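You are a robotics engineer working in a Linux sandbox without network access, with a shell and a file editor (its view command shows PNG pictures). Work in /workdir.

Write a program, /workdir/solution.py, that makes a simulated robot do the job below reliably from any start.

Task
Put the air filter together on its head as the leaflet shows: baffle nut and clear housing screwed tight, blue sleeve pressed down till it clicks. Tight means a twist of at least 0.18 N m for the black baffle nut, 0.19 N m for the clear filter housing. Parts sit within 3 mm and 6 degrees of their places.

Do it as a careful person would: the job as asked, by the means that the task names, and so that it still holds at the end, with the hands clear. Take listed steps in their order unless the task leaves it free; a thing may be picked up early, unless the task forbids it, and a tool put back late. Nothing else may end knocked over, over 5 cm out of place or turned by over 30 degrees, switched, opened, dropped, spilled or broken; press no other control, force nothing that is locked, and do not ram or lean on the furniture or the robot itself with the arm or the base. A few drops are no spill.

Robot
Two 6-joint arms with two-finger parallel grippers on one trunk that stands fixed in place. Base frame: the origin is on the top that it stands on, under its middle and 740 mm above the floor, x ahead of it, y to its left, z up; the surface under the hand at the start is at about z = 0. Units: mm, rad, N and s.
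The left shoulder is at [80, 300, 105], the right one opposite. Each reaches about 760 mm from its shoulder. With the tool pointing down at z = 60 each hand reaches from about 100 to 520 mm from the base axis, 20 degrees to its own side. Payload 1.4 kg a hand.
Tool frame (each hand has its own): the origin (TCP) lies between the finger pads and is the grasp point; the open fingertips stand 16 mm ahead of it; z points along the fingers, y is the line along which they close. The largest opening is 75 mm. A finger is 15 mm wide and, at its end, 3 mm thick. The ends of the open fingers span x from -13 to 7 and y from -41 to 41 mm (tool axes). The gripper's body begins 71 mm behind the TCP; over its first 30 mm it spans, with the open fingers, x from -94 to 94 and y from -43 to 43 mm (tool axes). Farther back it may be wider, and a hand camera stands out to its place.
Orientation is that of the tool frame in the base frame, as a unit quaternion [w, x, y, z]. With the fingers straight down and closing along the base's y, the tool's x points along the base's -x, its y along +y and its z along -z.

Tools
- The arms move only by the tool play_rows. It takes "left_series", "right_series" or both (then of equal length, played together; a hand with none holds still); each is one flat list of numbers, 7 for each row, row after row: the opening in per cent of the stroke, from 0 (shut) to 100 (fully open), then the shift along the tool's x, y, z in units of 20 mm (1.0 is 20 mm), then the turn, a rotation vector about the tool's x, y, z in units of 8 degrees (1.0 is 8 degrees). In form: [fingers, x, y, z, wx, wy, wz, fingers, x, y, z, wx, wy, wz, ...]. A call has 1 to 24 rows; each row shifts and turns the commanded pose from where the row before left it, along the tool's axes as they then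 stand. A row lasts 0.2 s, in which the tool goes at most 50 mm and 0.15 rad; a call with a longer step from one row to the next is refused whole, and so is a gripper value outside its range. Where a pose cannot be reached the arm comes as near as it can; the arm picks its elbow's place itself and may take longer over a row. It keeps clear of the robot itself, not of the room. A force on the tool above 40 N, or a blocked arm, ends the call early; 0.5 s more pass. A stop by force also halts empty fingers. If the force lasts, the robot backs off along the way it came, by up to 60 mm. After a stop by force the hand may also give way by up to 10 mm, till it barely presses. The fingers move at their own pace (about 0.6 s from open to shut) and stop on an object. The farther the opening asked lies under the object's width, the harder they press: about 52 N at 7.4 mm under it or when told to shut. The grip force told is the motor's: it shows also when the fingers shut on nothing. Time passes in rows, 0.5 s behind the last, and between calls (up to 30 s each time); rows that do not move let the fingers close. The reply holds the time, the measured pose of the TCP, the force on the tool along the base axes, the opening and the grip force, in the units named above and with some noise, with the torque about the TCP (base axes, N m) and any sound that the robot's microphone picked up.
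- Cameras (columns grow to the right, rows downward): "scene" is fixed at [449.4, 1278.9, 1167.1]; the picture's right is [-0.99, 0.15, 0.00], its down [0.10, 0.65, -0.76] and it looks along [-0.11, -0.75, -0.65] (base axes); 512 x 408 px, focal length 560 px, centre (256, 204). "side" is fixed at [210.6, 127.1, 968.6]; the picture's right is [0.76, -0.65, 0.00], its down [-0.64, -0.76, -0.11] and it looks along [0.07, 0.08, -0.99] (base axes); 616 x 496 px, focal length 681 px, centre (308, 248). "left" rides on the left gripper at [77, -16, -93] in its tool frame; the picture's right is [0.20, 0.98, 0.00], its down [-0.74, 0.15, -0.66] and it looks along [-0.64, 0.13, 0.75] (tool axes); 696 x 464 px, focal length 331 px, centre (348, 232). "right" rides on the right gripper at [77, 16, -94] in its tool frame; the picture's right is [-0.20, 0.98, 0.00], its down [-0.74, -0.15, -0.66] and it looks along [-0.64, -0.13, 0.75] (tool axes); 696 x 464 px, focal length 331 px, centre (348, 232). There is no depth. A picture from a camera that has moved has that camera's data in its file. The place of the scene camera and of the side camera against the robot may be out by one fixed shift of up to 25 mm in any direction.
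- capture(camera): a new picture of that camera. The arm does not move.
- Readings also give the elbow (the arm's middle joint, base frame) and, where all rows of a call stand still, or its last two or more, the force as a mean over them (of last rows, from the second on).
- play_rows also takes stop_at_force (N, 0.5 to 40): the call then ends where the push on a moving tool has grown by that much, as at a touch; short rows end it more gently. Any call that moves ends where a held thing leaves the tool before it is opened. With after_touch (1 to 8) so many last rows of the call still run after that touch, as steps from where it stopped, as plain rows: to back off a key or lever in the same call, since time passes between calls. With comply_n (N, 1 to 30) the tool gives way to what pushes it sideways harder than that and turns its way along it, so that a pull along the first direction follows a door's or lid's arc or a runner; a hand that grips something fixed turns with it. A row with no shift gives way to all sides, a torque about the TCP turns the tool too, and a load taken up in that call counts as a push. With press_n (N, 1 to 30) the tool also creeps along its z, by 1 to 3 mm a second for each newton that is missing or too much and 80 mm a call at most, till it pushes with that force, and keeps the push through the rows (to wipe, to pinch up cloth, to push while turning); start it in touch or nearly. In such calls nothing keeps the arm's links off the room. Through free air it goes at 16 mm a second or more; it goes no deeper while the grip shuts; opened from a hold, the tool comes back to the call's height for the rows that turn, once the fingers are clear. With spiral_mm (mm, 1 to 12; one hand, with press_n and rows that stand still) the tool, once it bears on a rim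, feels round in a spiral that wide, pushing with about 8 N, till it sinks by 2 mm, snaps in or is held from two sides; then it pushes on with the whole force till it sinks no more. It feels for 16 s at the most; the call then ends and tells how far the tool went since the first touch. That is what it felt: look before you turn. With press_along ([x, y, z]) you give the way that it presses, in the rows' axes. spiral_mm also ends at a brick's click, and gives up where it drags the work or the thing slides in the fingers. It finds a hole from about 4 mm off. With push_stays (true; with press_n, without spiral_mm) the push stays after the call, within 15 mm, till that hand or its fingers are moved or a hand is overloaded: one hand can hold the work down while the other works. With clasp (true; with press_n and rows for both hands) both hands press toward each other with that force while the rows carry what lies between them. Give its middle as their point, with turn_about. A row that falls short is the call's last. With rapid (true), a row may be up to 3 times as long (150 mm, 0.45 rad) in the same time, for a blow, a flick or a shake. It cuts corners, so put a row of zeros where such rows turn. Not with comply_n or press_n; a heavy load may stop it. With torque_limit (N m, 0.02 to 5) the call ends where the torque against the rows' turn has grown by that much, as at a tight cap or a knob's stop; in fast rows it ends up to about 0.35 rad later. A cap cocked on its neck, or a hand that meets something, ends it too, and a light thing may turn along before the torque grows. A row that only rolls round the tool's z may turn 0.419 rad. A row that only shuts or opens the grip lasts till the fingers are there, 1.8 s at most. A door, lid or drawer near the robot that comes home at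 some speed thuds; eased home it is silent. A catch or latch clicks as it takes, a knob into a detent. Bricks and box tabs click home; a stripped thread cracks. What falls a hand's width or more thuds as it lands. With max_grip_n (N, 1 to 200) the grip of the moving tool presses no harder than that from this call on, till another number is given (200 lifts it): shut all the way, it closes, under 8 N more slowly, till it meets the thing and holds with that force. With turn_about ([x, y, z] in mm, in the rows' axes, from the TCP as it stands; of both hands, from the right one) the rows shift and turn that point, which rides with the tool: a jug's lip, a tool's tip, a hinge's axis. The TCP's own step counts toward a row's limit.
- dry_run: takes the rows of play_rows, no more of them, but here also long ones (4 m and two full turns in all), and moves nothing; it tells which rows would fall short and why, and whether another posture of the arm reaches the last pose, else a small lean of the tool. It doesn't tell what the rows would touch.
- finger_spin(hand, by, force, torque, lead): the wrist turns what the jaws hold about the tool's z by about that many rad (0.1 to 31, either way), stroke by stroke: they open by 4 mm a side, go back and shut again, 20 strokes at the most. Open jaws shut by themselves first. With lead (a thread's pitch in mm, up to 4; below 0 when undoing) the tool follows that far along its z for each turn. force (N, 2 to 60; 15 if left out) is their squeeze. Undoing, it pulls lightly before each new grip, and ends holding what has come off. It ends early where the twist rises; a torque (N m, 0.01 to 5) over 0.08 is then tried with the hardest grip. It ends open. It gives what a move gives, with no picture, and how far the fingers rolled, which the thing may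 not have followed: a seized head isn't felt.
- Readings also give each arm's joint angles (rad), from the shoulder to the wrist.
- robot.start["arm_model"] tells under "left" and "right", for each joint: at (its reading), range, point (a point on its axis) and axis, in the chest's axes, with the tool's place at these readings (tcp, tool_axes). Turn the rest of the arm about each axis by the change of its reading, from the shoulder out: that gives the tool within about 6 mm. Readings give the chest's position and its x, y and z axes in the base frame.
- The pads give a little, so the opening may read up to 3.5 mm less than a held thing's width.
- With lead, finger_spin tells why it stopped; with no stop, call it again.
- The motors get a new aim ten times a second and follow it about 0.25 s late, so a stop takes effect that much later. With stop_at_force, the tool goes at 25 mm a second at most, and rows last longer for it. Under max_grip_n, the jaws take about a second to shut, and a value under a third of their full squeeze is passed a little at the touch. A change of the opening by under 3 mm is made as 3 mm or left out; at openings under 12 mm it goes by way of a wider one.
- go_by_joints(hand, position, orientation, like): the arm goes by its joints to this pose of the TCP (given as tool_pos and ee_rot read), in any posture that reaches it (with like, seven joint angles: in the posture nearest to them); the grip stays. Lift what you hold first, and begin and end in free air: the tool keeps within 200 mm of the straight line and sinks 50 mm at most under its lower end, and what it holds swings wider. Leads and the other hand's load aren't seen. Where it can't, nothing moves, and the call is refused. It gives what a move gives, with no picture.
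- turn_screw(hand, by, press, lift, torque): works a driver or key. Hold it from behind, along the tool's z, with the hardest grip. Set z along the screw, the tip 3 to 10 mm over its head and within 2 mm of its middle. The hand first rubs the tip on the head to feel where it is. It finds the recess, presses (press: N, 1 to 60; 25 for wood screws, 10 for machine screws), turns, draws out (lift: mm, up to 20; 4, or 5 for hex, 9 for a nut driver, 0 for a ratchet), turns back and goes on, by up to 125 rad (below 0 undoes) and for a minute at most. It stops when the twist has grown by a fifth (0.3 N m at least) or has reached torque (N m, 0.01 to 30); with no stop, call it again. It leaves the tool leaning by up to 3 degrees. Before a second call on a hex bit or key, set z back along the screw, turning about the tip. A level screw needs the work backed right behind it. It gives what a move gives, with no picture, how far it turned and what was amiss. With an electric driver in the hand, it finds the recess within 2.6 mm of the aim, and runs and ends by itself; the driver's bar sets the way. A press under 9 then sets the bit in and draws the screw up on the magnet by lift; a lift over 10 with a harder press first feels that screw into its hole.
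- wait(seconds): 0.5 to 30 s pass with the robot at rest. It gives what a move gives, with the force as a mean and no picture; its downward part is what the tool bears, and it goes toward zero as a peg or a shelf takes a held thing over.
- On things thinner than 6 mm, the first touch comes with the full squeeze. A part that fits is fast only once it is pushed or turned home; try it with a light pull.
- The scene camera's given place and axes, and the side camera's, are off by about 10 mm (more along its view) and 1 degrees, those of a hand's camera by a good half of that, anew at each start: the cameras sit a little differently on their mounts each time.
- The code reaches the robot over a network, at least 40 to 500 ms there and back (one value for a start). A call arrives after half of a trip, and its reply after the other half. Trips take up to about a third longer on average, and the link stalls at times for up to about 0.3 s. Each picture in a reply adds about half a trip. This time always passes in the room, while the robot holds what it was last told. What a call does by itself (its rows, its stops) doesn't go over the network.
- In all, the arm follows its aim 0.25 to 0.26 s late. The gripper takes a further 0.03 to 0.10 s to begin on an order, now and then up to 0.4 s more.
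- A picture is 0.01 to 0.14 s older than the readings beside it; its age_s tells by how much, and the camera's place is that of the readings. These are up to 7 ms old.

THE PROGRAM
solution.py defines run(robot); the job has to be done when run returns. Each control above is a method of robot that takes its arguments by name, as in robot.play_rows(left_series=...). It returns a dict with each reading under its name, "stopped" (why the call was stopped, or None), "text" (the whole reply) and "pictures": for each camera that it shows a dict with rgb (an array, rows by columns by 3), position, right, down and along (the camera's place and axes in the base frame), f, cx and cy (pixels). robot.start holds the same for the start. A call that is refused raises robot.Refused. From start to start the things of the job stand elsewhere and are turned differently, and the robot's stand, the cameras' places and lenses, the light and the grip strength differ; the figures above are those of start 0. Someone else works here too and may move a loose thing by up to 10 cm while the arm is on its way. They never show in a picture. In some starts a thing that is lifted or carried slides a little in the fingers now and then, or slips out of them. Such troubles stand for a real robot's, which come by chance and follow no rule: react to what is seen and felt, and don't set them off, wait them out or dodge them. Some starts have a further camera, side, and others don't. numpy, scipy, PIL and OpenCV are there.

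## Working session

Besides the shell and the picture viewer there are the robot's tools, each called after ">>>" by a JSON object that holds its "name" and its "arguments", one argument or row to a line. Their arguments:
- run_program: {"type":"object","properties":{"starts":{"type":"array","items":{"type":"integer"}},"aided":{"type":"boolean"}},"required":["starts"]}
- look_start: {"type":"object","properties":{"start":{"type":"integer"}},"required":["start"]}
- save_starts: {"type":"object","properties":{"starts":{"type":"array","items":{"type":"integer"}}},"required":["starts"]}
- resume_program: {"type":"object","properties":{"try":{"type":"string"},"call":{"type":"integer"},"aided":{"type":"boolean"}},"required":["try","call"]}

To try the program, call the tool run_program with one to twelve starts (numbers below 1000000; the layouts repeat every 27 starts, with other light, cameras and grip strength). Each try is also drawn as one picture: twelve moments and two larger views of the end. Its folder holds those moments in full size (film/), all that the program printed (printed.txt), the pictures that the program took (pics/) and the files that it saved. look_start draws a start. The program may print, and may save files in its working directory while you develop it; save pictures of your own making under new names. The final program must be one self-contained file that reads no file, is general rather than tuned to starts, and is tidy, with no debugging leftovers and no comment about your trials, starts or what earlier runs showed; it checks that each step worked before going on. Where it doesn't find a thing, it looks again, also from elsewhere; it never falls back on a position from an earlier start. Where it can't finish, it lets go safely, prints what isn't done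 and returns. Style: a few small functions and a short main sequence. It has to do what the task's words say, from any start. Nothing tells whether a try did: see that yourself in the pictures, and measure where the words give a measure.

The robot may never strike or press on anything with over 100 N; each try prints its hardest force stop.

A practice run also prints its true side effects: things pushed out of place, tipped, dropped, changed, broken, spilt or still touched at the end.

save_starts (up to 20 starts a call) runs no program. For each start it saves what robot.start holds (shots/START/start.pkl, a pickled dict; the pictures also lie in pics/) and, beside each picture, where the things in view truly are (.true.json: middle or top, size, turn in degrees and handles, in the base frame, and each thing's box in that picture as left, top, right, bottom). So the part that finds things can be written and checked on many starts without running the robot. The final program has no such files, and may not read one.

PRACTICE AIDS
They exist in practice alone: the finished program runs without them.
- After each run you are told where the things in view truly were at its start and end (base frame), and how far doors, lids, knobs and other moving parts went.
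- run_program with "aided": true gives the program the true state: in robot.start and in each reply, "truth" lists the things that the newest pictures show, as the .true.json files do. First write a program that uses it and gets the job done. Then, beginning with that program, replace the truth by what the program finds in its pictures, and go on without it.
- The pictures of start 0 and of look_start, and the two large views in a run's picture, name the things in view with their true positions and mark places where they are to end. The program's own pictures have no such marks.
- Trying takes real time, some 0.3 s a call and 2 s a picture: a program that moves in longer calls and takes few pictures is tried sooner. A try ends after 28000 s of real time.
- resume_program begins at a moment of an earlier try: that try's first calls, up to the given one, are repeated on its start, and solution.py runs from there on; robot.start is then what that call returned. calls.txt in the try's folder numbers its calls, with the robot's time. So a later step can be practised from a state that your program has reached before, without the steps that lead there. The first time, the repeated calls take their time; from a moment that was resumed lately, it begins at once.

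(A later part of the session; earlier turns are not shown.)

```bash
cd /workdir; cat src/d_find.py src/e_kin.py src/f_route.py src/g_belief.py
```

```text
# ---------------------------------------------------------------- finding things on the table

Sighting = namedtuple('Sighting', 'score pose rest view')


def on_table(spots):
    """Poses from rows of x, y and turn about the vertical."""
    spots = np.asarray(spots, float)
    return pose(spots * [1, 1, 0], spots[..., 2:] * Z)


def colour_peaks(view, likeness, thing, height, middle, reach):
    """The places within reach of the middle that show a patch of the thing's colour and size."""
    steps = np.arange(-reach - 3 * thing.radius, reach + 3 * thing.radius, 3)
    places = grid(middle[0] + steps, middle[1] + steps, [height])
    chart = view.sample(likeness, view.project(np.eye(4), places)).reshape(len(steps), -1)
    size = thing.radius / 3
    chart = cv2.GaussianBlur(chart, (0, 0), 0.7 * size) - cv2.GaussianBlur(chart, (0, 0), 1.6 * size)
    peaks = np.flatnonzero((chart == cv2.dilate(chart, np.ones((2 * round(size) + 1,) * 2))) & (chart > 0.015))
    peaks = peaks[np.linalg.norm(places[peaks, :2] - middle[:2], axis=1) < reach]
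    return places[peaks[np.argsort(-chart.flat[peaks])][:4]]


def colour_match(view, likeness, thing, T):
    """How well the thing's colour fills its outline at this pose, and stops there."""
    at, normal = view.trace(T, thing.outline(view.eye(T)))
    inner = (at - 1.5 * normal)[view.sample(view.free, at) > 0]
    around = view.patch(T, thing.hull, 8) & ~view.patch(T, thing.hull, 3) & (view.free > 0)
    if len(inner) < 0.5 * len(at) or not around.any():
        return 0
    return np.percentile(view.sample(likeness, inner), 70) * (1 - likeness[around].mean()) ** 2


def find(view, thing, rest, middle=WORKPLACE, reach=520):
    """The best sighting of a thing that rests on the table in the given way."""
    likeness, best = view.likeness(thing.colour), Sighting(0, None, rest, view)
    is_round = isinstance(thing, Part) and rest[2, 2] != 0
    turns = np.arange(0, 1 if is_round else 180, 7.5) * DEG
    steps = np.linspace(-0.7, 0.7, 11) * max(thing.radius, 18)
    ways = (0, np.pi) if thing is HOUSING and not is_round else (0,)
    for peak, way in itertools.product(colour_peaks(view, likeness, thing, place(rest, thing.hull)[:, 2].mean(), middle, reach), ways):
        poses = np.array([on_table(grid(peak[0] + steps, peak[1] + steps, [turn + way])) @ rest for turn in turns])
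        merit = [view.agreement(P, thing.outline(view.eye(P[len(P) // 2]))[::2], 1 if is_round else 2) for P in poses]
        T = poses.reshape(-1, 4, 4)[np.argmax(merit)]
        fit = view.fit(T, thing.outline, T, spread(12, 4 * DEG), (4, 3, 2, 2) if is_round else (8, 6, 4, 3, 2, 2))
        score = fit.share * np.sqrt(colour_match(view, likeness, thing, fit.pose))
        if score > best.score:
            best = Sighting(score, fit.pose, rest, view)
    return best


LEAFLET_COLOUR = np.float32([(0.78, -0.21, 0.26), (0.35, 0.08, 0.09)])
LEAFLET_FACE = frame((0, -96.5, 0), (0, -265, 134), X)
LEAFLET_EDGES = rectangle((-210, 0), (210, 297), 0, 25)


def find_leaflet(views):
    """The pose on the table at which the leaflet's pale face best fits all the views, and how well."""
    views = [(view, view.likeness(LEAFLET_COLOUR)) for view in views]
    spots = grid(np.arange(150, 800, 35), np.arange(-450, 600, 35), np.arange(0, 360, 10) * DEG)
    for gap, step in ((28, 12), (12, 4), (5, 0)):
        faces, merit = on_table(spots) @ LEAFLET_FACE, np.zeros(len(spots))
        edges = LEAFLET_EDGES[::2 if gap > 20 else 1]
        for view, likeness in views:
            inner, outer = (view.project(faces, edges[:, 0] + way * gap * edges[:, 2]) for way in (-1, 1))
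            contrast = (view.sample(likeness, inner) - view.sample(likeness, outer) - 0.1)
            seen = view.sample(view.free, inner) * view.sample(view.free, outer)
            merit += (contrast * seen).mean(1) * (place(inv(faces), view.camera[None, :3, 3])[:, 0, 2] > 0)
        best = spots[np.argsort(-merit)[:4]]
        spots = (best[:, None] + grid(*[range(-2, 3)] * 3) * [step, step, step / 4 * DEG]).reshape(-1, 3)
    return on_table(best[0]), merit.max()


# ---------------------------------------------------------------- kinematics and collision model
# A posture is the six joint angles of either arm; all functions take stacks of them.

BASES = {'left': np.array([60., 300, 105]), 'right': np.array([60., -300, 105])}
LIMITS = np.array([(-2.58, -1.535, 0.035, -1.535, 0.035, -2.059), (2.58, 2.059, 3.054, 1.535, 3.106, 2.059)])
SHOULDER, UPPER_ARM, FOREARM, WRIST, KINK, TOOL = 20, 264, 252.3, 74, 0.2402, np.array([44, 0, 166.2])
DOWN = np.diag([-1., 1, -1, 1])


def hinge(shift, axis, turn):
    """Poses shifted so far and turned about the coordinate axis 0, 1 or 2."""
    T = np.tile(pose(shift), np.shape(turn) + (1, 1))
    i, j = (axis + 1) % 3, (axis + 2) % 3
    T[..., i, i] = T[..., j, j] = np.cos(turn)
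    T[..., j, i], T[..., i, j] = np.sin(turn), -np.sin(turn)
    return T


def links(hand, q):
    """The poses of the upper arm, the forearm, the wrist, the hand before its roll and the tool."""
    q = np.moveaxis(q, -1, 0)
    upper = hinge(BASES[hand], 2, -q[0]) @ hinge(SHOULDER * X, 1, q[1])
    fore = upper @ hinge(UPPER_ARM * Z, 1, q[2] - KINK)
    wrist = fore @ hinge(FOREARM * Z, 1, q[3] + KINK)
    neck = wrist @ hinge(WRIST * Z, 0, np.pi / 2 - q[4])
    return upper, fore, wrist, neck, neck @ hinge(0 * Z, 2, -q[5]) @ pose(TOOL)


def tool_at(hand, q):
    return links(hand, q)[-1]


def posture_for(hand, T):
    """The posture for a tool pose; out of reach, the elbow is stretched beyond its limit."""
    w = T[..., :3, 3] - T[..., :3, :3] @ TOOL - BASES[hand]
    swing = -np.arctan2(w[..., 1], w[..., 0])
    M = hinge(0 * Z, 2, swing) @ T
    pitch = np.arctan2(M[..., 0, 2], M[..., 2, 2]) % (2 * np.pi)
    out, up = np.hypot(w[..., 0], w[..., 1]) - SHOULDER - WRIST * np.sin(pitch), w[..., 2] - WRIST * np.cos(pitch)
    far = np.hypot(out, up)
    lift = np.arctan2(out, up) - np.arccos(np.clip((UPPER_ARM ** 2 + far ** 2 - FOREARM ** 2) / (2 * UPPER_ARM * far), -1, 1))
    bend = np.arccos(np.clip((far ** 2 - UPPER_ARM ** 2 - FOREARM ** 2) / (2 * UPPER_ARM * FOREARM), -1, 1)) + KINK
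    return np.stack([swing, lift, bend, pitch - lift - bend, np.arccos(np.clip(-M[..., 1, 2], -1, 1)),
                     -np.arctan2(M[..., 1, 0], M[..., 1, 1])], -1)


def slack(q):
    """How far the posture is from a joint's limit or a stretched elbow."""
    return np.minimum(np.minimum(q - LIMITS[0], LIMITS[1] - q).min(-1), (q[..., 2] - KINK - 0.15) / 3)


def balls(points, radius):
    return np.column_stack([points, np.full(len(points), radius)])


FINGER_BALLS = np.array([(-3, 1.5, 14, 2), (5, 1.5, 14, 2), (-14, 2, 2, 2), (4, 3, 0, 3), (-8, 4, -12, 4), (-26, 4, -12, 3),
                         (2, 7, -22, 5), (-38, 6, -26, 4), (-18, 8, -30, 7), (-1, 11, -38, 8), (-50, 9, -42, 7),
                         (-25, 13, -50, 11), (-4, 14, -55, 11), (-50, 14, -58, 11), (-74, 12, -60, 10)])
HAND_BALLS = np.vstack([balls(grid((-79, -55, -31, -7), (-29, 0, 29), [-86]), 17), balls(grid([-44], [0], (-120, -155)), 34),
                        [(10, -8, -125, 14), (35, -12, -120, 12), (60, -15, -114, 12), (88, -18, -106, 22)]])
LINK_BALLS = [balls(grid([0], [0], np.linspace(90, UPPER_ARM, 5)), 40), balls(grid([0], [0], np.linspace(0, FOREARM, 7)), 36),
              balls(grid([0], [0], [0, WRIST / 2]), 40), balls([(0, 0, 0), (-58, 0, 0)], 38)]


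def tool_balls(hand, opening):
    fingers = FINGER_BALLS + [0, opening / 2, 0, 0]
    return np.vstack([fingers, fingers * [1, -1, 1, 1], HAND_BALLS * [1, np.sign(BASES[hand][1]), 1, 1]])


def gap(points, body):
    """The signed distance of points from a body's boxes and its cylinders round z."""
    radial, gaps = np.hypot(points[..., 0], points[..., 1]), []
    sides = [[np.abs(points[..., k] - (low[k] + high[k]) / 2) - (high[k] - low[k]) / 2 for k in range(3)] for low, high in body.boxes]
    sides += [[radial - r, np.abs(points[..., 2] - (low + high) / 2) - (high - low) / 2] for r, low, high in body.solids]
    for side in sides:
        gaps.append(np.sqrt(sum(np.maximum(s, 0) ** 2 for s in side)) + np.minimum(np.maximum.reduce(side), 0))
    return np.minimum.reduce(gaps)


Body = namedtuple('Body', 'boxes solids')
LEAFLET = Body((((-214, -4, -10), (214, 301, 4)),), ())
MAST = [(Body([], [(52, 0, 50), (42, 50, 105)]), np.eye(4)), (Body([], [(25, 0, 800)]), frame(90 * Z, (-1, 0, 3), X))]
ARM_FOOT, ARM_LINK = Body([], [(50, -105, 45)]), Body([], [(38, 0, UPPER_ARM)])
ARM_HAND = Body((((-96, -64, -100), (10, 64, 16)), ((-140, -45, -270), (-5, 45, -100)), ((-5, -36, -135), (105, 36, -88))), ())


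def clearance(hand, q, carried, bodies):
    """The least room between the arm, with these balls on its tool, and the bodies or its own upper arm."""
    frames, sets = links(hand, q), LINK_BALLS + [carried]
    points = np.concatenate([place(T, s[:, :3]) for T, s in zip(frames, sets)], -2)
    radii = np.concatenate(sets)[:, 3]
    own = np.minimum(gap(place(inv(frames[0]) @ frames[-1], carried[:, :3]), ARM_LINK),
                     gap(points[..., -len(carried):, :] - BASES[hand], ARM_FOOT)) - carried[:, 3]
    return np.minimum.reduce([(gap(place(inv(T), points), body) - radii).min(-1) for body, T in bodies] + [own.min(-1)])


# ---------------------------------------------------------------- routes

HIGH = np.array([0, -0.05, 1.29, 1.48, np.pi / 2, 0])
ABOVE_PARTS = (Body([((-2000, -2000, -500), (2000, 2000, 45))], []), np.eye(4))
TABLE = (Body([((-2000, -2000, -500), (2000, 2000, 0))], []), np.eye(4))
RANDOM = np.random.default_rng(0)
SHARES = np.linspace(0.1, 1, 10)


def through(corners, steps):
    """Postures along straight legs in joint space; corners is (..., number of corners, 6)."""
    share = np.linspace(0, 1, steps + 1)[1:, None]
    legs = corners[..., :-1, None, :] * (1 - share) + corners[..., 1:, None, :] * share
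    return legs.reshape(corners.shape[:-2] + (-1, 6))


def route(hand, start, goal, carried, bodies, room=30):
    """The corners of a short way that keeps this much room, or near its ends as much as they leave; and its shortfall."""
    ends = np.array([start, goal])
    places = tool_at(hand, ends)[:, :3, 3]

    def shortfall(corners, steps):
        q = through(corners, steps)
        away = np.linalg.norm(tool_at(hand, q)[..., None, :3, 3] - places, axis=-1)
        misses = []
        for group in (bodies, [ABOVE_PARTS]):
            need = np.minimum((clearance(hand, ends, carried, group) - 3 + 0.2 * away).min(-1), room)
            misses.append((need - clearance(hand, q, carried, group)).max(-1))
        return np.maximum(np.maximum(*misses), 0)

    best = ends, shortfall(ends, 40)
    for wide in np.linspace(0.15, 1.3, 10):
        if best[1] == 0:
            break
        along = np.sort(RANDOM.uniform(-0.2, 1.2, (24, 2, 1)).clip(0, 1), 1)
        vias = start + along * (goal - start)
        vias[..., 1:4] += (HIGH - vias)[..., 1:4] * RANDOM.uniform(0.3, 1, (24, 2, 1)) * min(wide, 1)
        vias = np.clip(vias + RANDOM.normal(0, 0.25 * wide, vias.shape), *(LIMITS + [[0.1], [-0.1]]))
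        vias[..., 2] = np.maximum(vias[..., 2], KINK + 0.4)
        ways = np.concatenate([np.tile(start, (24, 1, 1)), vias, np.tile(goal, (24, 1, 1))], 1)
        way = ways[np.argmin(20 * shortfall(ways, 10) + np.abs(np.diff(ways, axis=1)).sum((1, 2)))]
        best = min(best, (way, shortfall(way, 25)), key=lambda found: found[1])
    return best


# ---------------------------------------------------------------- what an arm believes

OFFSET, SAG, PLAY, MOUNTING, HEAD, TARGET, HELD = (slice(*ends) for ends in itertools.pairwise((0, 6, 10, 16, 22, 25, 28, 34)))
PLAY_DOUBT = np.diag(np.array([0.1, 0.15, 0.2, 0.35, 0.3, 0.2]) * DEG) ** 2


class Belief:
    """A Kalman filter for the errors of an arm's joints and camera mount and for the poses of what it works on:
    the fixture, the part to be picked (target) and the part in the fingers (held)."""

    def __init__(self, hand):
        self.hand, self.x, self.P = hand, np.zeros(HELD.stop), np.zeros((HELD.stop,) * 2)
        self.mount, self.rest, self.grasp = nominal_mount(np.sign(BASES[hand][1])), np.eye(4), np.eye(4)
        self.reset(OFFSET, np.array([0, -0.5, 1.3, -0.5, 0, 0]) * DEG, np.diag(np.array([0.05, 0.6, 1, 2, 2, 2]) * DEG) ** 2)
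        self.reset(SAG, np.array([1.5, 0, 10, 8]) * DEG, np.diag(np.array([1, 1, 5, 5]) * DEG) ** 2)
        self.reset(PLAY, 0, PLAY_DOUBT)
        self.reset(MOUNTING, 0, spread(0.8, 0.25 * DEG))

    def reset(self, slot, value, doubt):
        self.P[slot], self.P[:, slot] = 0, 0
        self.x[slot], self.P[slot, slot] = value, doubt

    def put(self, slot, T, turn=0.2):
        """Begin anew with a thing that rests on the table at about this pose."""
        self.reset(slot, [*T[:2, 3], np.arctan2(T[1, 0], T[0, 0])], np.diag([40, 40, turn]) ** 2)

    def moved(self, change):
        """The joints' play is forgotten as they turn."""
        keep = np.exp(-np.abs(change).max() / 0.15)
        self.x[PLAY] *= keep
        self.P[PLAY] *= keep
        self.P[:, PLAY] *= keep
        self.P[PLAY, PLAY] += (1 - keep ** 2) * PLAY_DOUBT

    def error(self, x, q):
        """True posture less read posture; each joint sags by the lever, in metres, of the hand's weight."""
        upper, fore, wrist, neck, tool = links(self.hand, q)
        weight = tool[..., :3, :] @ (-30, 0, -120, 1)
        levers = [np.cross(way * T[..., :3, k], T[..., :3, 3] - weight)[..., 2] / 1000
                  for T, k, way in ((upper, 1, 1), (fore, 1, 1), (wrist, 1, 1), (neck, 0, -1))]
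        return x[..., OFFSET] + x[..., PLAY] + (x[..., SAG] * np.stack(levers, -1)) @ np.eye(6)[1:5]

    def tool(self, x, q):
        return tool_at(self.hand, q + self.error(x, q))

    def camera(self, x, q):
        return self.tool(x, q) @ self.mount @ twisted(x[..., MOUNTING])

    def thing(self, slot, x, q):
        if slot == HELD:
            return self.tool(x, q) @ self.grasp @ twisted(x[..., HELD])
        return on_table(x[..., slot]) @ (self.rest if slot == TARGET else np.eye(4))

    def measure(self, view, thing, slot, guess=None, least=0.4):
        """Fit the thing to a hand camera's view. If the fit is good enough, learn from it and tell its share."""
        xs = self.x + 1e-5 * np.eye(len(self.x) + 1, len(self.x), -1)
        seen = inv(self.camera(xs, view.read)) @ self.thing(slot, xs, view.read)
        H = twist(inv(seen[0]) @ seen[1:]).T / 1e-5
        doubt = H @ self.P @ H.T + spread(0.25, 0.15 * DEG)
        prior = view.camera @ seen[0]
        if guess is None:
            tries = prior @ twisted(RANDOM.multivariate_normal(np.zeros(6), 2 * doubt, 800))
            guesses = [prior, tries[np.argmax(view.agreement(tries, thing.outline(view.eye(prior))[::2], 1))]]
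        else:
            guesses = [guess]
        fit = max((view.fit(T, thing.outline, prior, doubt, (4, 3, 2, 2)) for T in guesses), key=lambda f: f.share)
        change = twist(inv(prior) @ fit.pose)
        note('  measure', thing.name, 'share %.2f' % fit.share, change / [1, 1, 1, DEG, DEG, DEG], 'chi %.0f' % (change @ inv(doubt) @ change))  #DEV
        sketch(view, thing, prior, fit)  #DEV
        if fit.share < least:
            return 0
        gain = self.P @ H.T @ inv(doubt)
        self.x += gain @ change
        self.P -= gain @ (doubt - fit.doubt) @ gain.T
        self.P = (self.P + self.P.T) / 2
        return fit.share
```

```bash
cd /workdir; cat src/h_arm.py src/i_plan.py
```

```text
# ---------------------------------------------------------------- driving an arm

class Trouble(Exception):
    """A step did not work."""


class Arm:
    """One arm, moved in true poses. places maps each thing on the table to its pose; both arms share it."""

    def __init__(self, robot, hand, places):
        self.robot, self.hand, self.places, self.belief = robot, hand, places, Belief(hand)
        self.mirror, self.reading, self.aperture = np.sign(BASES[hand][1]), robot.start, 75
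        self.load, self.other, self.awake, self.sounds = None, None, False, ''

    @property
    def read(self):
        w, *xyz = self.reading[self.hand + '_ee_rot']
        return posture_for(self.hand, pose(self.reading[self.hand + '_tool_pos'], Rotation.from_quat([*xyz, w]).as_rotvec()))

    @property
    def posture(self):
        return self.read + self.belief.error(self.belief.x, self.read)

    @property
    def tool(self):
        return tool_at(self.hand, self.posture)

    @property
    def opening(self):
        return self.reading[self.hand + '_opening']

    def as_read(self, postures):
        return postures - self.belief.error(self.belief.x, postures)

    def slack(self, postures):
        return slack(postures - self.belief.x[OFFSET])

    def where(self, slot):
        return self.belief.thing(slot, self.belief.x, self.read)

    def bodies(self, without=None):
        """All that the arm must keep clear of."""
        upper, fore, _, _, tool = links(self.other.hand, self.other.posture)
        arm = [(ARM_FOOT, pose(BASES[self.other.hand])), (ARM_LINK, upper), (ARM_LINK, fore), (ARM_HAND, tool)]
        return MAST + arm + [(thing, T) for thing, T in self.places.items() if thing is not without]

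    def carried(self):
        own = tool_balls(self.hand, self.opening)
        return own if self.load is None else np.vstack([own, self.load.balls(inv(self.tool) @ self.where(HELD))])

    def play(self, steps, **options):
        """Play steps of the tool (shift and turn in its own axes); returns why it stopped early, if it did."""
        rows = np.column_stack([np.full(len(steps), self.aperture / 0.75), np.divide(steps, [20] * 3 + [8 * DEG] * 3)])
        for first in range(0, len(rows), 24):
            before, options[self.hand + '_series'] = self.read, rows[first:first + 24].ravel().tolist()
            self.reading = self.robot.play_rows(**options)
            self.belief.moved(self.read - before)
            trace(self, 'play_rows', options)  #DEV
            stopped = self.reading['stopped']
            self.sounds += str(self.reading.get('heard', ''))
            if self.load and (self.opening < 2 * self.load.radius - 8 or 'left the tool' in (stopped or '')):
                self.load.last_seen, self.load = self.tool[:3, 3], None
                raise Trouble('it slipped out of the fingers')
            if stopped:
                return stopped

    def follow(self, postures, pace=35, **options):
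        """Go through these true postures, at so many mm a row."""
        q = np.vstack([self.read, self.as_read(postures)])
        q = np.vstack([q[0], through(q, -(-60 // len(postures)))])
        T = tool_at(self.hand, q)
        steps = twist(inv(T[:-1]) @ T[1:])
        effort = np.maximum(np.linalg.norm(steps[:, :3], axis=1), 300 * np.linalg.norm(steps[:, 3:], axis=1)) / pace
        rows = np.r_[0, np.cumsum(effort + 1e-9)]
        marks = np.linspace(0, rows[-1], int(rows[-1]) + 2)
        T = tool_at(self.hand, np.column_stack([np.interp(marks, rows, joint) for joint in q.T]))
        return self.play(twist(inv(T[:-1]) @ T[1:]), **options)

    def slide(self, goal, pace=15):
        """Go straight to a true pose of the tool."""
        start = self.tool
        if self.follow(posture_for(self.hand, start @ twisted(SHARES[:, None] * twist(inv(start) @ goal))), pace):
            raise Trouble('the hand met something')

    def settle(self, goal, within=1.0):
        """Go straight to a true pose, and make up for what the soft joints leave."""
        for _ in range(3):
            if np.linalg.norm(twist(inv(self.tool) @ goal) * [1, 1, 1, 60, 60, 60]) > within:
                self.slide(goal)

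    def travel(self, goal):
        """Go to a true posture by a free way."""
        corners, shortfall = route(self.hand, self.posture, goal, self.carried(), self.bodies())
        note('travel', self.hand, goal, len(corners), 'short %.0f' % shortfall)  #DEV
        if shortfall > 22:
            raise Trouble('there is no free way')
        if self.follow(corners[1:]):
            raise Trouble('the arm was stopped on its way')

    def way_out(self, posture):
        """The freest short way from a posture: back along the fingers, upward, or up from the shoulder."""
        tool = tool_at(self.hand, posture)
        lines = posture_for(self.hand, np.array([backed(tool, 80 * SHARES), raised(tool, 80 * SHARES)]))
        ways = np.vstack([lines, [posture - np.outer(0.25 * SHARES, np.eye(6)[1])]])
        room = clearance(self.hand, ways, self.carried(), self.bodies() + [TABLE])
        merit = np.minimum(room, 20).mean(1) + room.min(1) + 300 * np.minimum(self.slack(ways).min(1), 0)
        note('way out', merit, room.min(1))  #DEV
        return ways[merit.argmax()]

    def withdraw(self):
        self.follow(self.way_out(self.posture), 20)

    def pressing(self, force):
        """The options of a call that presses straight down, or with a force below zero pulls straight up."""
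        lower = tool_at(self.hand, self.as_read(posture_for(self.hand, raised(self.tool, -20 * np.sign(force)))))
        return {'press_n': abs(force), 'press_along': unit((inv(tool_at(self.hand, self.read)) @ lower)[:3, 3]).tolist()}

    def press(self, force, rows, **options):
        return self.play(np.zeros((rows, 6)), **self.pressing(force), **options)

    def grip(self, aperture, force=60):
        self.aperture, self.load = aperture, None
        self.play(np.zeros((1, 6)), max_grip_n=force)

    def picture(self):
        _CALLS[0] += 1  #DEV
        return self.robot.capture(camera=self.hand)['pictures'][self.hand]

    def look(self):
        view = hand_view(self.picture(), self.tool, self.belief.mount, self.opening, self.mirror)
        view.read = self.read
        return self.corrected(view)

    def corrected(self, view):
        """The view, with its camera where the arm now believes it to have been."""
        view.camera = self.belief.camera(self.belief.x, view.read)
        return view


# ---------------------------------------------------------------- choosing grasps
# The fingers close across a part's axis. A grasp has a spin about that axis, and a tilt of the fingers against it.

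TILTS = np.array([0, 7, 15, 22, 30, 37, 45, 55, 65, 77, 90, 103, 115, 125, 135]) * DEG
TILTS = np.r_[TILTS, -TILTS[1:]]
SPINS = np.arange(0, 360, 12) * DEG
HOVER, FIRST_TURN = 85, 1.0
Move = namedtuple('Move', 'merit arm tilt spin spot')


def spun(T, spin):
    return T @ pose(turn=np.multiply.outer(spin, Z))


def grasp_of(part, tilt):
    """The tool's pose in the part's frame; a flat part is held by the very tips of the fingers."""
    tilt = np.asarray(tilt, float)[..., None]
    if part.height < 20:
        hold, pad = np.where(np.cos(tilt) < 0, part.height - part.hold, part.hold), (1 + 5 * np.sin(tilt) * np.sign(np.cos(tilt))) * X + 16 * Z
    else:
        hold, pad = part.hold, 8 * Z - X
    return pose(hold * Z, -tilt * Y) @ DOWN @ pose(-pad)


def gape(part):
    return min(2 * part.radius + 18, 75)


def merits(arm, part, ways):
    """How good each of these ways (rows of tool poses) is for the open hand; -inf where it cannot be gone."""
    q, own = posture_for(arm.hand, ways), tool_balls(arm.hand, gape(part))
    ease = arm.slack(q).min(-1)
    heights = ways[..., 2, :3] @ own[:, :3].T + ways[..., 2, 3:] - own[:, 3]
    above = (heights + np.where(own[:, 2] > -20, 20, 0)).min((-1, -2))
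    merit, fit = np.full(ease.shape, -np.inf), (ease > 0.04) & (heights.min((-1, -2)) > 0.3) & (above > 3)
    if fit.any():
        room = np.minimum(clearance(arm.hand, q[fit], own, arm.bodies(part)).min(-1), above[fit])
        cost = 12 / np.clip(room, 1, 20) + 0.1 / np.minimum(ease[fit], 0.25) + 0.1 * np.abs(q[fit][:, 0, 5])
        merit[fit] = np.where(room > 3, -cost - 4 * np.abs(ways[fit][:, 0, 2, 1]), -np.inf)
    return merit


def tools_at(T, grasps):
    """The tool's poses for a part at T, by grasp and by spin."""
    return spun(T, SPINS) @ grasps[:, None]


def reach_merits(arm, part, T, grasps):
    """By grasp and spin: how good it is to come along the fingers to a part at T."""
    return merits(arm, part, backed(tools_at(T, grasps)[:, :, None], np.array([0, 30, HOVER])))


def head_merits(arm, part, grasps):
    """By grasp and spin: how good it is to lower the part onto the head, and to start its thread if it has one."""
    stops = [(part.entry + 6, 0), ((part.entry + part.seat) / 2, 0), (part.seat, 0)]
    stops += [(part.seat, -FIRST_TURN / 2), (part.seat, -FIRST_TURN)] * (part in THREADED)
    return merits(arm, part, np.stack([tools_at(spun(raised(arm.places[FIXTURE], z), turn), grasps) for z, turn in stops], 2))


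def best_move(arm, take, put, spot=None):
    total = take.max(1) + put.max(1) - 0.6 * np.abs(TILTS)
    k = total.argmax()
    return Move(total[k], arm, TILTS[k], SPINS[take[k].argmax()], spot)


def free_spots(arm, part):
    """Poses, in random order, at which the part could rest well within the arm's reach and clear of other things."""
    swing, out = RANDOM.uniform(-1.3, 0.7, 300) * arm.mirror, RANDOM.uniform(230, 480, 300)
    points = BASES[arm.hand] * [1, 1, 0] + np.column_stack([out * np.cos(swing), out * np.sin(swing), 0 * out])
    room = np.minimum.reduce([gap(place(inv(T), points + 30 * Z), body) for body, T in arm.bodies(part)])
    spots = on_table(points + np.outer(RANDOM.uniform(0, 2 * np.pi, 300), Z))[room > 35 + max(part.radius, part.height / 2)]
    return [spot @ part.rests[k % len(part.rests)] for k, spot in enumerate(spots)]


def plan_move(arm, part, helpers):
    """How to take the part to the head, or else how one of the helpers sets it down where that can be done."""
    grasps = grasp_of(part, TILTS)
    takes, head = {a: reach_merits(a, part, arm.places[part], grasps) for a in {arm, *helpers}}, head_merits(arm, part, grasps)
    best = best_move(arm, takes[arm], head)
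    helpers = [helper for helper in helpers if takes[helper].max() > -np.inf]
    for tried, spot in enumerate(free_spots(arm, part)[:120] if helpers else ()):
        if best.merit > -9 - tried / 10:
            break
        onward = best_move(arm, reach_merits(arm, part, spot, grasps), head)
        for helper in helpers if onward.merit > best.merit else ():
            first = best_move(helper, takes[helper], reach_merits(helper, part, spot, grasps), spot)
            best = max(best, first._replace(merit=first.merit + onward.merit), key=lambda move: move.merit)
    return best


def plan_stroke(arm, part, T):
    """The tilt, first spin and length of the longest clockwise stroke on a part at T."""
    tilts = TILTS[np.abs(TILTS) < 50 * DEG]
    free = merits(arm, part, tools_at(T, grasp_of(part, tilts))[:, :, None]) > -6
    steps = np.cumprod([np.roll(free, k, 1) for k in range(len(SPINS))], 0).sum(0) - 1
    row, first = np.unravel_index(np.argmax(steps - 3 * np.abs(tilts)[:, None]), steps.shape)
    return tilts[row], SPINS[first], steps[row, first] * SPINS[1]
```

```bash
cd /workdir; cat src/j_look.py src/k_steps.py
```

```text
# ---------------------------------------------------------------- looking round

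SURVEY = [np.array([swing * DEG, -0.05, 1.29, 1.48, 0.93, 2.0]) for swing in (-55, -35, -15, 5, 30)]
MAST_FOOT = np.concatenate([circle(48, z, 20)[:, 0] for z in (0, 90)])
SURE, CERTAIN = 0.4, 0.6


def wake(arm):
    """Raise the hand, and calibrate its camera against the fingers at three openings."""
    arm.travel(HIGH)
    fits = []
    for aperture in (75, 52, 28):
        arm.grip(aperture)
        fits.append(fit_mount(arm.picture(), arm.opening, arm.mirror))
    arm.belief.mount, arm.awake = max(fits, key=lambda fit: fit[1])[0], True
    note('mount', np.array([f[1] for f in fits]))  #DEV


def viewpoints(arm, point, distance, leans=(0, 0.6)):
    """Free postures from which the hand camera looks down on the point, past the fingers; the nearest first."""
    side, lean, roll = (RANDOM.uniform(*ends, (2500, 1)) for ends in ((0, 2 * np.pi), leans, (0, 2 * np.pi)))
    cameras = pose(point, side * Z) @ pose(turn=lean * X) @ pose(turn=roll * Z) @ DOWN @ pose(-distance * Z, -0.3 * X)
    q = posture_for(arm.hand, cameras @ inv(arm.belief.mount))
    q = q[arm.slack(q) > 0.08]
    if len(q):
        q = q[clearance(arm.hand, q, arm.carried(), arm.bodies() + [ABOVE_PARTS]) > 30]
    return q[np.argsort(np.linalg.norm(q - arm.posture, axis=1))]


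def see_head(arm, view, guess=None):
    found = arm.belief.measure(view, FIXTURE, HEAD, guess, 0.5)
    arm.places[FIXTURE] = arm.where(HEAD)
    return found


def learn_head(arm, view, sighting):
    if FIXTURE not in arm.places:
        arm.belief.put(HEAD, sighting.pose)
    see_head(arm, view, spun(sighting.pose, np.pi * (sighting.pose[:3, 0] @ arm.where(HEAD)[:3, 0] < 0)))


def calibrate(arm):
    """Look at the fixture from three sides, to learn the errors of the joints."""
    postures = viewpoints(arm, arm.places[FIXTURE][:3, 3] + 30 * Z, 270)
    for roll in (1.6, 0, -1.6):
        arm.travel(postures[np.argmin(np.abs(postures[:, 5] - roll) + np.abs(postures[:, 4] - np.pi / 2))])
        view = arm.look()
        sighting = find(view, FIXTURE, np.eye(4), arm.places[FIXTURE][:3, 3], 90)
        if sighting.score > SURE:
            learn_head(arm, view, sighting)


def sight(arm, view, part, rests, *region):
    """The best sighting of the part in a view, leaving out all else that is known to stand there."""
    view = copy.copy(arm.corrected(view))
    view.free = view.free.copy()
    hulls = [(np.eye(4), MAST_FOOT), (arm.places[LEAFLET], LEAFLET_EDGES[:, 0]), (arm.places[FIXTURE], FIXTURE.stack())]
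    for T, hull in hulls + [(T, thing.hull) for thing, T in arm.places.items() if thing not in (part, LEAFLET)]:
        view.cover(T, hull, 0)
    sighting = max((find(view, part, rest, *region) for rest in rests), key=lambda s: s.score)
    note('  sight', part.name, '%.2f' % sighting.score, sighting.pose[:3, 3] if sighting.score else '', sighting.rest[2, 2])  #DEV
    return sighting


def learn_place(arm, part, sighting):
    """Make a sighted part the arm's target."""
    T, is_round = sighting.pose, sighting.rest[2, 2] != 0
    if is_round:
        T = frame(T[:3, 3], T[:3, 2], sighting.rest[:3, 0])
    arm.belief.rest = sighting.rest
    arm.belief.put(TARGET, T @ inv(sighting.rest), 1e-3 if is_round else 0.2)
    arm.belief.measure(sighting.view, part, TARGET, T, 0.3)
    arm.places[part] = arm.where(TARGET)
    part.last_seen = arm.places[part][:3, 3]
    note('   at', part.name, place(arm.places[part], part.height / 2 * Z))  #DEV


def survey(arm):
    """Sweep the hand camera over the table from high up, and place the fixture, the leaflet and the parts."""
    arm.grip(0, 5)
    views = []
    for posture in SURVEY:
        arm.follow(posture[None])
        views.append(arm.look())
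    sightings = sorted((find(view, FIXTURE, np.eye(4)) for view in views), key=lambda s: -s.score)
    note('fixture', np.array([s.score for s in sightings]))  #DEV
    if sightings[0].score < SURE / 2:
        raise Trouble('the filter head was not found')
    for sighting in sightings[:max(1, sum(s.score > SURE for s in sightings))]:
        arm.belief.moved(1.0)
        learn_head(arm, sighting.view, sighting)
    fixed = [View(picture) for name, picture in arm.robot.start['pictures'].items() if name not in BASES]
    arm.places[LEAFLET] = find_leaflet([arm.corrected(view) for view in views] + fixed)[0] @ LEAFLET_FACE
    calibrate(arm)
    for part in reversed(PARTS):
        sighting = max((sight(arm, view, part, part.rests[:1]) for view in views), key=lambda s: s.score)
        if sighting.score > SURE:
            arm.belief.moved(1.0)
            learn_place(arm, part, sighting)
    note('leaflet', (arm.places[LEAFLET] @ inv(LEAFLET_FACE))[:3, 3], 'head', arm.belief.x[HEAD] / [1, 1, DEG], 'offsets', arm.belief.x[OFFSET] / DEG)  #DEV


def search(arm, part):
    """Look for a part from one place after another, beginning where it was last seen."""
    near, sightings = part.last_seen * [1, 1, 0], []
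    points = sorted(grid((170, 350, 530), (-220, -40, 140, 320, 500), [0]), key=lambda point: np.linalg.norm(point - near))
    for point in [near] + points:
        for posture in viewpoints(arm, point, 300)[:1]:
            arm.travel(posture)
            sightings.append(sight(arm, arm.look(), part, part.rests))
        if sightings and sightings[-1].score > CERTAIN:
            break
    best = max(sightings, key=lambda s: s.score)
    if best.score < SURE:
        raise Trouble('it is nowhere to be seen')
    learn_place(arm, part, best)


def inspect(arm, part):
    """How high the part stands on the head, seen at a slant; None if it is not there."""
    on_head(part, True)
    for posture in viewpoints(arm, arm.places[FIXTURE][:3, 3] + (part.seat + part.height / 2) * Z, 200, (0.6, 0.9))[:1]:
        arm.travel(posture)
    view = arm.look()
    see_head(arm, view)
    on_head(part, False)
    view, head = arm.corrected(view), arm.where(HEAD)
    tries = raised(head, np.arange(part.seat - 4, part.entry))
    T = tries[np.argmax(view.agreement(tries, part.outline(view.eye(tries[0])), 1))]

    def outline(eye):
        lines = part.outline(eye)
        return lines[~hidden(lines[:, 0] + T[2, 3] * Z, view.eye(head), FIXTURE.boxes, FIXTURE.solids)]

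    fit = view.fit(T, outline, T, spread((0.8, 0.8, 3), 1.5 * DEG), (4, 3, 2, 2))
    note('INSPECT', part.name, '%.2f' % fit.share, twist(inv(head) @ fit.pose) / [1, 1, 1, DEG, DEG, DEG], 'colour %.2f' % colour_match(view, view.likeness(part.colour), part, fit.pose))  #DEV
    sketch(view, part, T, fit)  #DEV
    on_head(part, fit.share > SURE)
    return fit.pose[2, 3] if fit.share > SURE else None


def see_load(arm, view):
    """Measure how the part sits in the fingers, whether it has slid or not, and mask it."""
    slid = copy.deepcopy(arm.belief)
    slid.P[HELD, HELD] += spread((5, 0.1, 5), (0, 0.15, 0))
    firm = arm.belief.measure(view, arm.load, HELD)
    if firm < 0.8 and slid.measure(view, arm.load, HELD) > firm + 0.08:
        arm.belief = slid
        note('  SLID', slid.x[HELD])  #DEV
    arm.corrected(view).cover(arm.where(HELD), arm.load.hull)


# ---------------------------------------------------------------- taking and setting down

def clasp(arm, part, force):
    arm.grip(0, force)
    if abs(arm.opening - 2 * part.radius) > 6:
        release(arm, part)
        raise Trouble('the fingers missed it')


def take(arm, part, T):
    """Grip the part, which stands at T between the fingers, as the arm's load."""
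    clasp(arm, part, 45)
    held = inv(arm.tool) @ T
    arm.belief.grasp = frame(held[:3, 3] * [1, 0, 1], held[:3, 2] * [1, 0, 1], held[:3, 0] * [1, 0, 1])
    arm.belief.reset(HELD, 0, spread((1.2, 0.6, 1.2), np.array([0.7, 1.5, 0.01]) * DEG))
    arm.load = part


def release(arm, part):
    arm.grip(gape(part))
    arm.withdraw()


def holding_at(arm, T):
    """The tool's pose that brings the load to T."""
    return T @ inv(arm.where(HELD)) @ arm.tool


def pick(arm, part, tilt, spin):
    """Take the part off the table, looking at it again and again on the way."""
    grasp, expected = spun(np.eye(4), spin) @ grasp_of(part, tilt), arm.places[part]
    arm.grip(gape(part))
    arm.travel(posture_for(arm.hand, backed(expected @ grasp, HOVER)))
    rest = min(part.rests, key=lambda rest: abs(rest[2, 2] - expected[2, 2]))
    sighting = sight(arm, arm.look(), part, [rest], expected[:3, 3], 180)
    if sighting.score < SURE:
        del arm.places[part]
        raise Trouble('it is no longer in sight')
    learn_place(arm, part, sighting)
    if np.linalg.norm(twist(inv(expected) @ arm.places[part]) * [1, 1, 1, 100, 100, 100]) > 14:
        raise Trouble('it stands elsewhere')
    for distance in (28, 8):
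        arm.settle(backed(arm.where(TARGET) @ grasp, distance), 1.5)
        if not arm.belief.measure(arm.look(), part, TARGET):
            arm.withdraw()
            raise Trouble('it has been moved')
    arm.settle(arm.where(TARGET) @ grasp)
    take(arm, part, spun(arm.where(TARGET), spin))
    del arm.places[part]
    lifted = backed(arm.tool, HOVER)
    arm.slide(raised(arm.tool, 10))
    arm.slide(lifted, 25)
    see_load(arm, arm.look())


def set_down(arm, spots):
    """Set the load down gently on the first of the spots that the hand can serve."""
    part, grasp = arm.load, (inv(arm.where(HELD)) @ arm.tool)[None]
    for spot in spots:
        merit = reach_merits(arm, part, raised(spot, 2), grasp)[0]
        if merit.max() > -np.inf:
            break
    else:
        raise Trouble('there is no place to set it down')
    spot = spun(spot, SPINS[merit.argmax()])
    arm.travel(posture_for(arm.hand, raised(holding_at(arm, spot), 50)))
    see_load(arm, arm.look())
    arm.settle(raised(holding_at(arm, spot), 12), 2)
    arm.press(2, 8)
    arm.places[part] = spot
    release(arm, part)


def fetch(arm, part):
    """Take the part for the head; where no grasp serves for both, first set it down in a better way."""
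    move = plan_move(arm, part, [arm])
    if move.merit == -np.inf:
        if not arm.other.awake:
            wake(arm.other)
        arm.travel(HIGH)
        move = plan_move(arm, part, [arm, arm.other])
    note('PLAN', part.name, '%.1f' % move.merit, move.arm.hand, 'tilt %.0f' % (move.tilt / DEG), '' if move.spot is None else move.spot[:3, 2:].T)  #DEV
    if move.merit == -np.inf:
        del arm.places[part]
        raise Trouble('it cannot be reached')
    pick(move.arm, part, move.tilt, move.spin)
    if move.spot is not None:
        set_down(move.arm, [move.spot] + free_spots(arm, part))
    if move.arm is not arm:
        move.arm.travel(HIGH)


# ---------------------------------------------------------------- work at the head

def stance(arm):
    """Where the load's lower face is, in the fixture's frame."""
    return (inv(arm.where(HEAD)) @ arm.where(HELD))[:3, 3]


def align(arm, spin, height):
    """Bring the load onto the stud's axis at this height, checked by sight."""
    for _ in range(4):
        view = arm.look()
        see_load(arm, view)
        see_head(arm, view)
        goal = spun(raised(arm.where(HEAD), height), spin)
        miss = twist(inv(goal) @ arm.where(HELD))
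        note('align miss', miss / [1, 1, 1, DEG, DEG, DEG])  #DEV
        if np.linalg.norm(miss * [1, 1, 0.3, 30, 30, 0]) < 1.2:
            return
        arm.settle(holding_at(arm, goal), 0.7)


def sink(arm):
    """Let the load down until it is home or bears on something."""
    before = np.inf
    while arm.load.seat + 1.5 < stance(arm)[2] < before - 1.5:
        before = stance(arm)[2]
        arm.press(4, min(24, 2 + int((before - arm.load.seat) / 2.5)))


def start_thread(arm):
    """Give the load a first turn under light pressure, and try by a pull whether its thread has caught."""
    axis = arm.where(HELD)
    arm.follow(posture_for(arm.hand, spun(axis, -FIRST_TURN * SHARES) @ inv(axis) @ arm.tool), **arm.pressing(3))
    before = stance(arm)[2]
    arm.press(-5, 3)
    if stance(arm)[2] > before + 3.5:
        raise Trouble('its thread did not catch')


def insert(arm):
    """Put the load on the head and let go of it."""
    part = arm.load
    if np.hypot(*stance(arm)[:2]) < 15:
        arm.slide(raised(arm.tool, part.entry + 6 - stance(arm)[2]), 8)
    merit = head_merits(arm, part, (inv(arm.where(HELD)) @ arm.tool)[None])[0]
    if merit.max() == -np.inf:
        return set_down(arm, free_spots(arm, part))
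    spin = SPINS[merit.argmax()]
    arm.travel(posture_for(arm.hand, holding_at(arm, spun(raised(arm.where(HEAD), part.entry + 6), spin))))
    align(arm, spin, part.entry)
    checkpoint('over_' + part.name.split()[-1], arm, spin=spin)  #DEV
    if part is HOUSING:
        arm.slide(holding_at(arm, spun(raised(arm.where(HEAD), 72), spin)), 6)
        align(arm, spin, 71)
    sink(arm)
    if part in THREADED or stance(arm)[2] > part.caught:
        arm.press(5, 2, spiral_mm=4)
        sink(arm)
    if stance(arm)[2] > part.caught:
        raise Trouble('it did not go on')
    if part in THREADED:
        start_thread(arm)
    on_head(part, True)
    release(arm, part)


def reach_onto_head(arm, part, height):
    """Bring the open fingers round a part on the head; returns the tool's poses along its longest clockwise stroke."""
    tilt, first, length = plan_stroke(arm, part, raised(arm.where(HEAD), height))
    note('STROKE', tilt / DEG, length / DEG)  #DEV
    if length < 0.5:
        raise Trouble('there is no room to grip it')
    stroke = spun(pose(height * Z), first - length * np.linspace(0, 1, 21)) @ grasp_of(part, tilt)
    if part is SLEEVE:
        stroke = stroke[10:]
    arm.grip(gape(part))
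    way_in = arm.way_out(posture_for(arm.hand, arm.where(HEAD) @ stroke[0]))[::-1]
    arm.travel(way_in[0])
    arm.follow(way_in, 20)
    arm.settle(arm.where(HEAD) @ stroke[0], 2)
    see_head(arm, arm.look())
    arm.settle(arm.where(HEAD) @ stroke[0], 1.5)
    return arm.where(HEAD) @ stroke


def take_off_head(arm, part, height):
    """Take hold of a part that sits badly on the head."""
    grasp = reach_onto_head(arm, part, height)[0]
    take(arm, part, frame(arm.where(HEAD)[:3, 3] + height * Z, Z, np.cross(grasp[:3, 1], Z)))
    on_head(part, False)


def turn_once(arm, part, stroke, force, pace, torque):
    """Grip, turn along the stroke and go back open. Tells whether the torque stopped the turn."""
    clasp(arm, part, force)
    stopped = arm.follow(posture_for(arm.hand, stroke[1:]), pace, torque_limit=torque)
    arm.grip(gape(part))
    reached = np.argmin(np.linalg.norm(turn_of(inv(stroke) @ arm.tool), axis=1))
    arm.follow(posture_for(arm.hand, stroke[reached::-1]), 42)
    arm.settle(stroke[0], 2)
    return 'torque' in (stopped or '')


def screw_tight(arm, part):
    """Run the part down its thread in quick strokes and tighten it in a slow one. Tells whether it is tight."""
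    stroke = reach_onto_head(arm, part, part.seat + 1)
    checkpoint('stroke_' + part.name.split()[-1], arm, stroke=stroke)  #DEV
    tight = any(turn_once(arm, part, stroke, 25, 35, 0.12) and turn_once(arm, part, stroke, 60, 12, TIGHT) for _ in range(20))
    arm.withdraw()
    return tight


def press_home(arm, part):
    """Press the part down, harder and harder, until it is heard to click. Tells whether it was."""
    def clicked():
        return 'snap' in arm.sounds or 'click' in arm.sounds

    if not clicked():
        reach_onto_head(arm, part, part.seat + 1)
        clasp(arm, part, 60)
        for force in (10, 15, 20, 25, 30):
            if not clicked():
                arm.press(force, 4)
        arm.press(1, 6)
        release(arm, part)
    return clicked()
```

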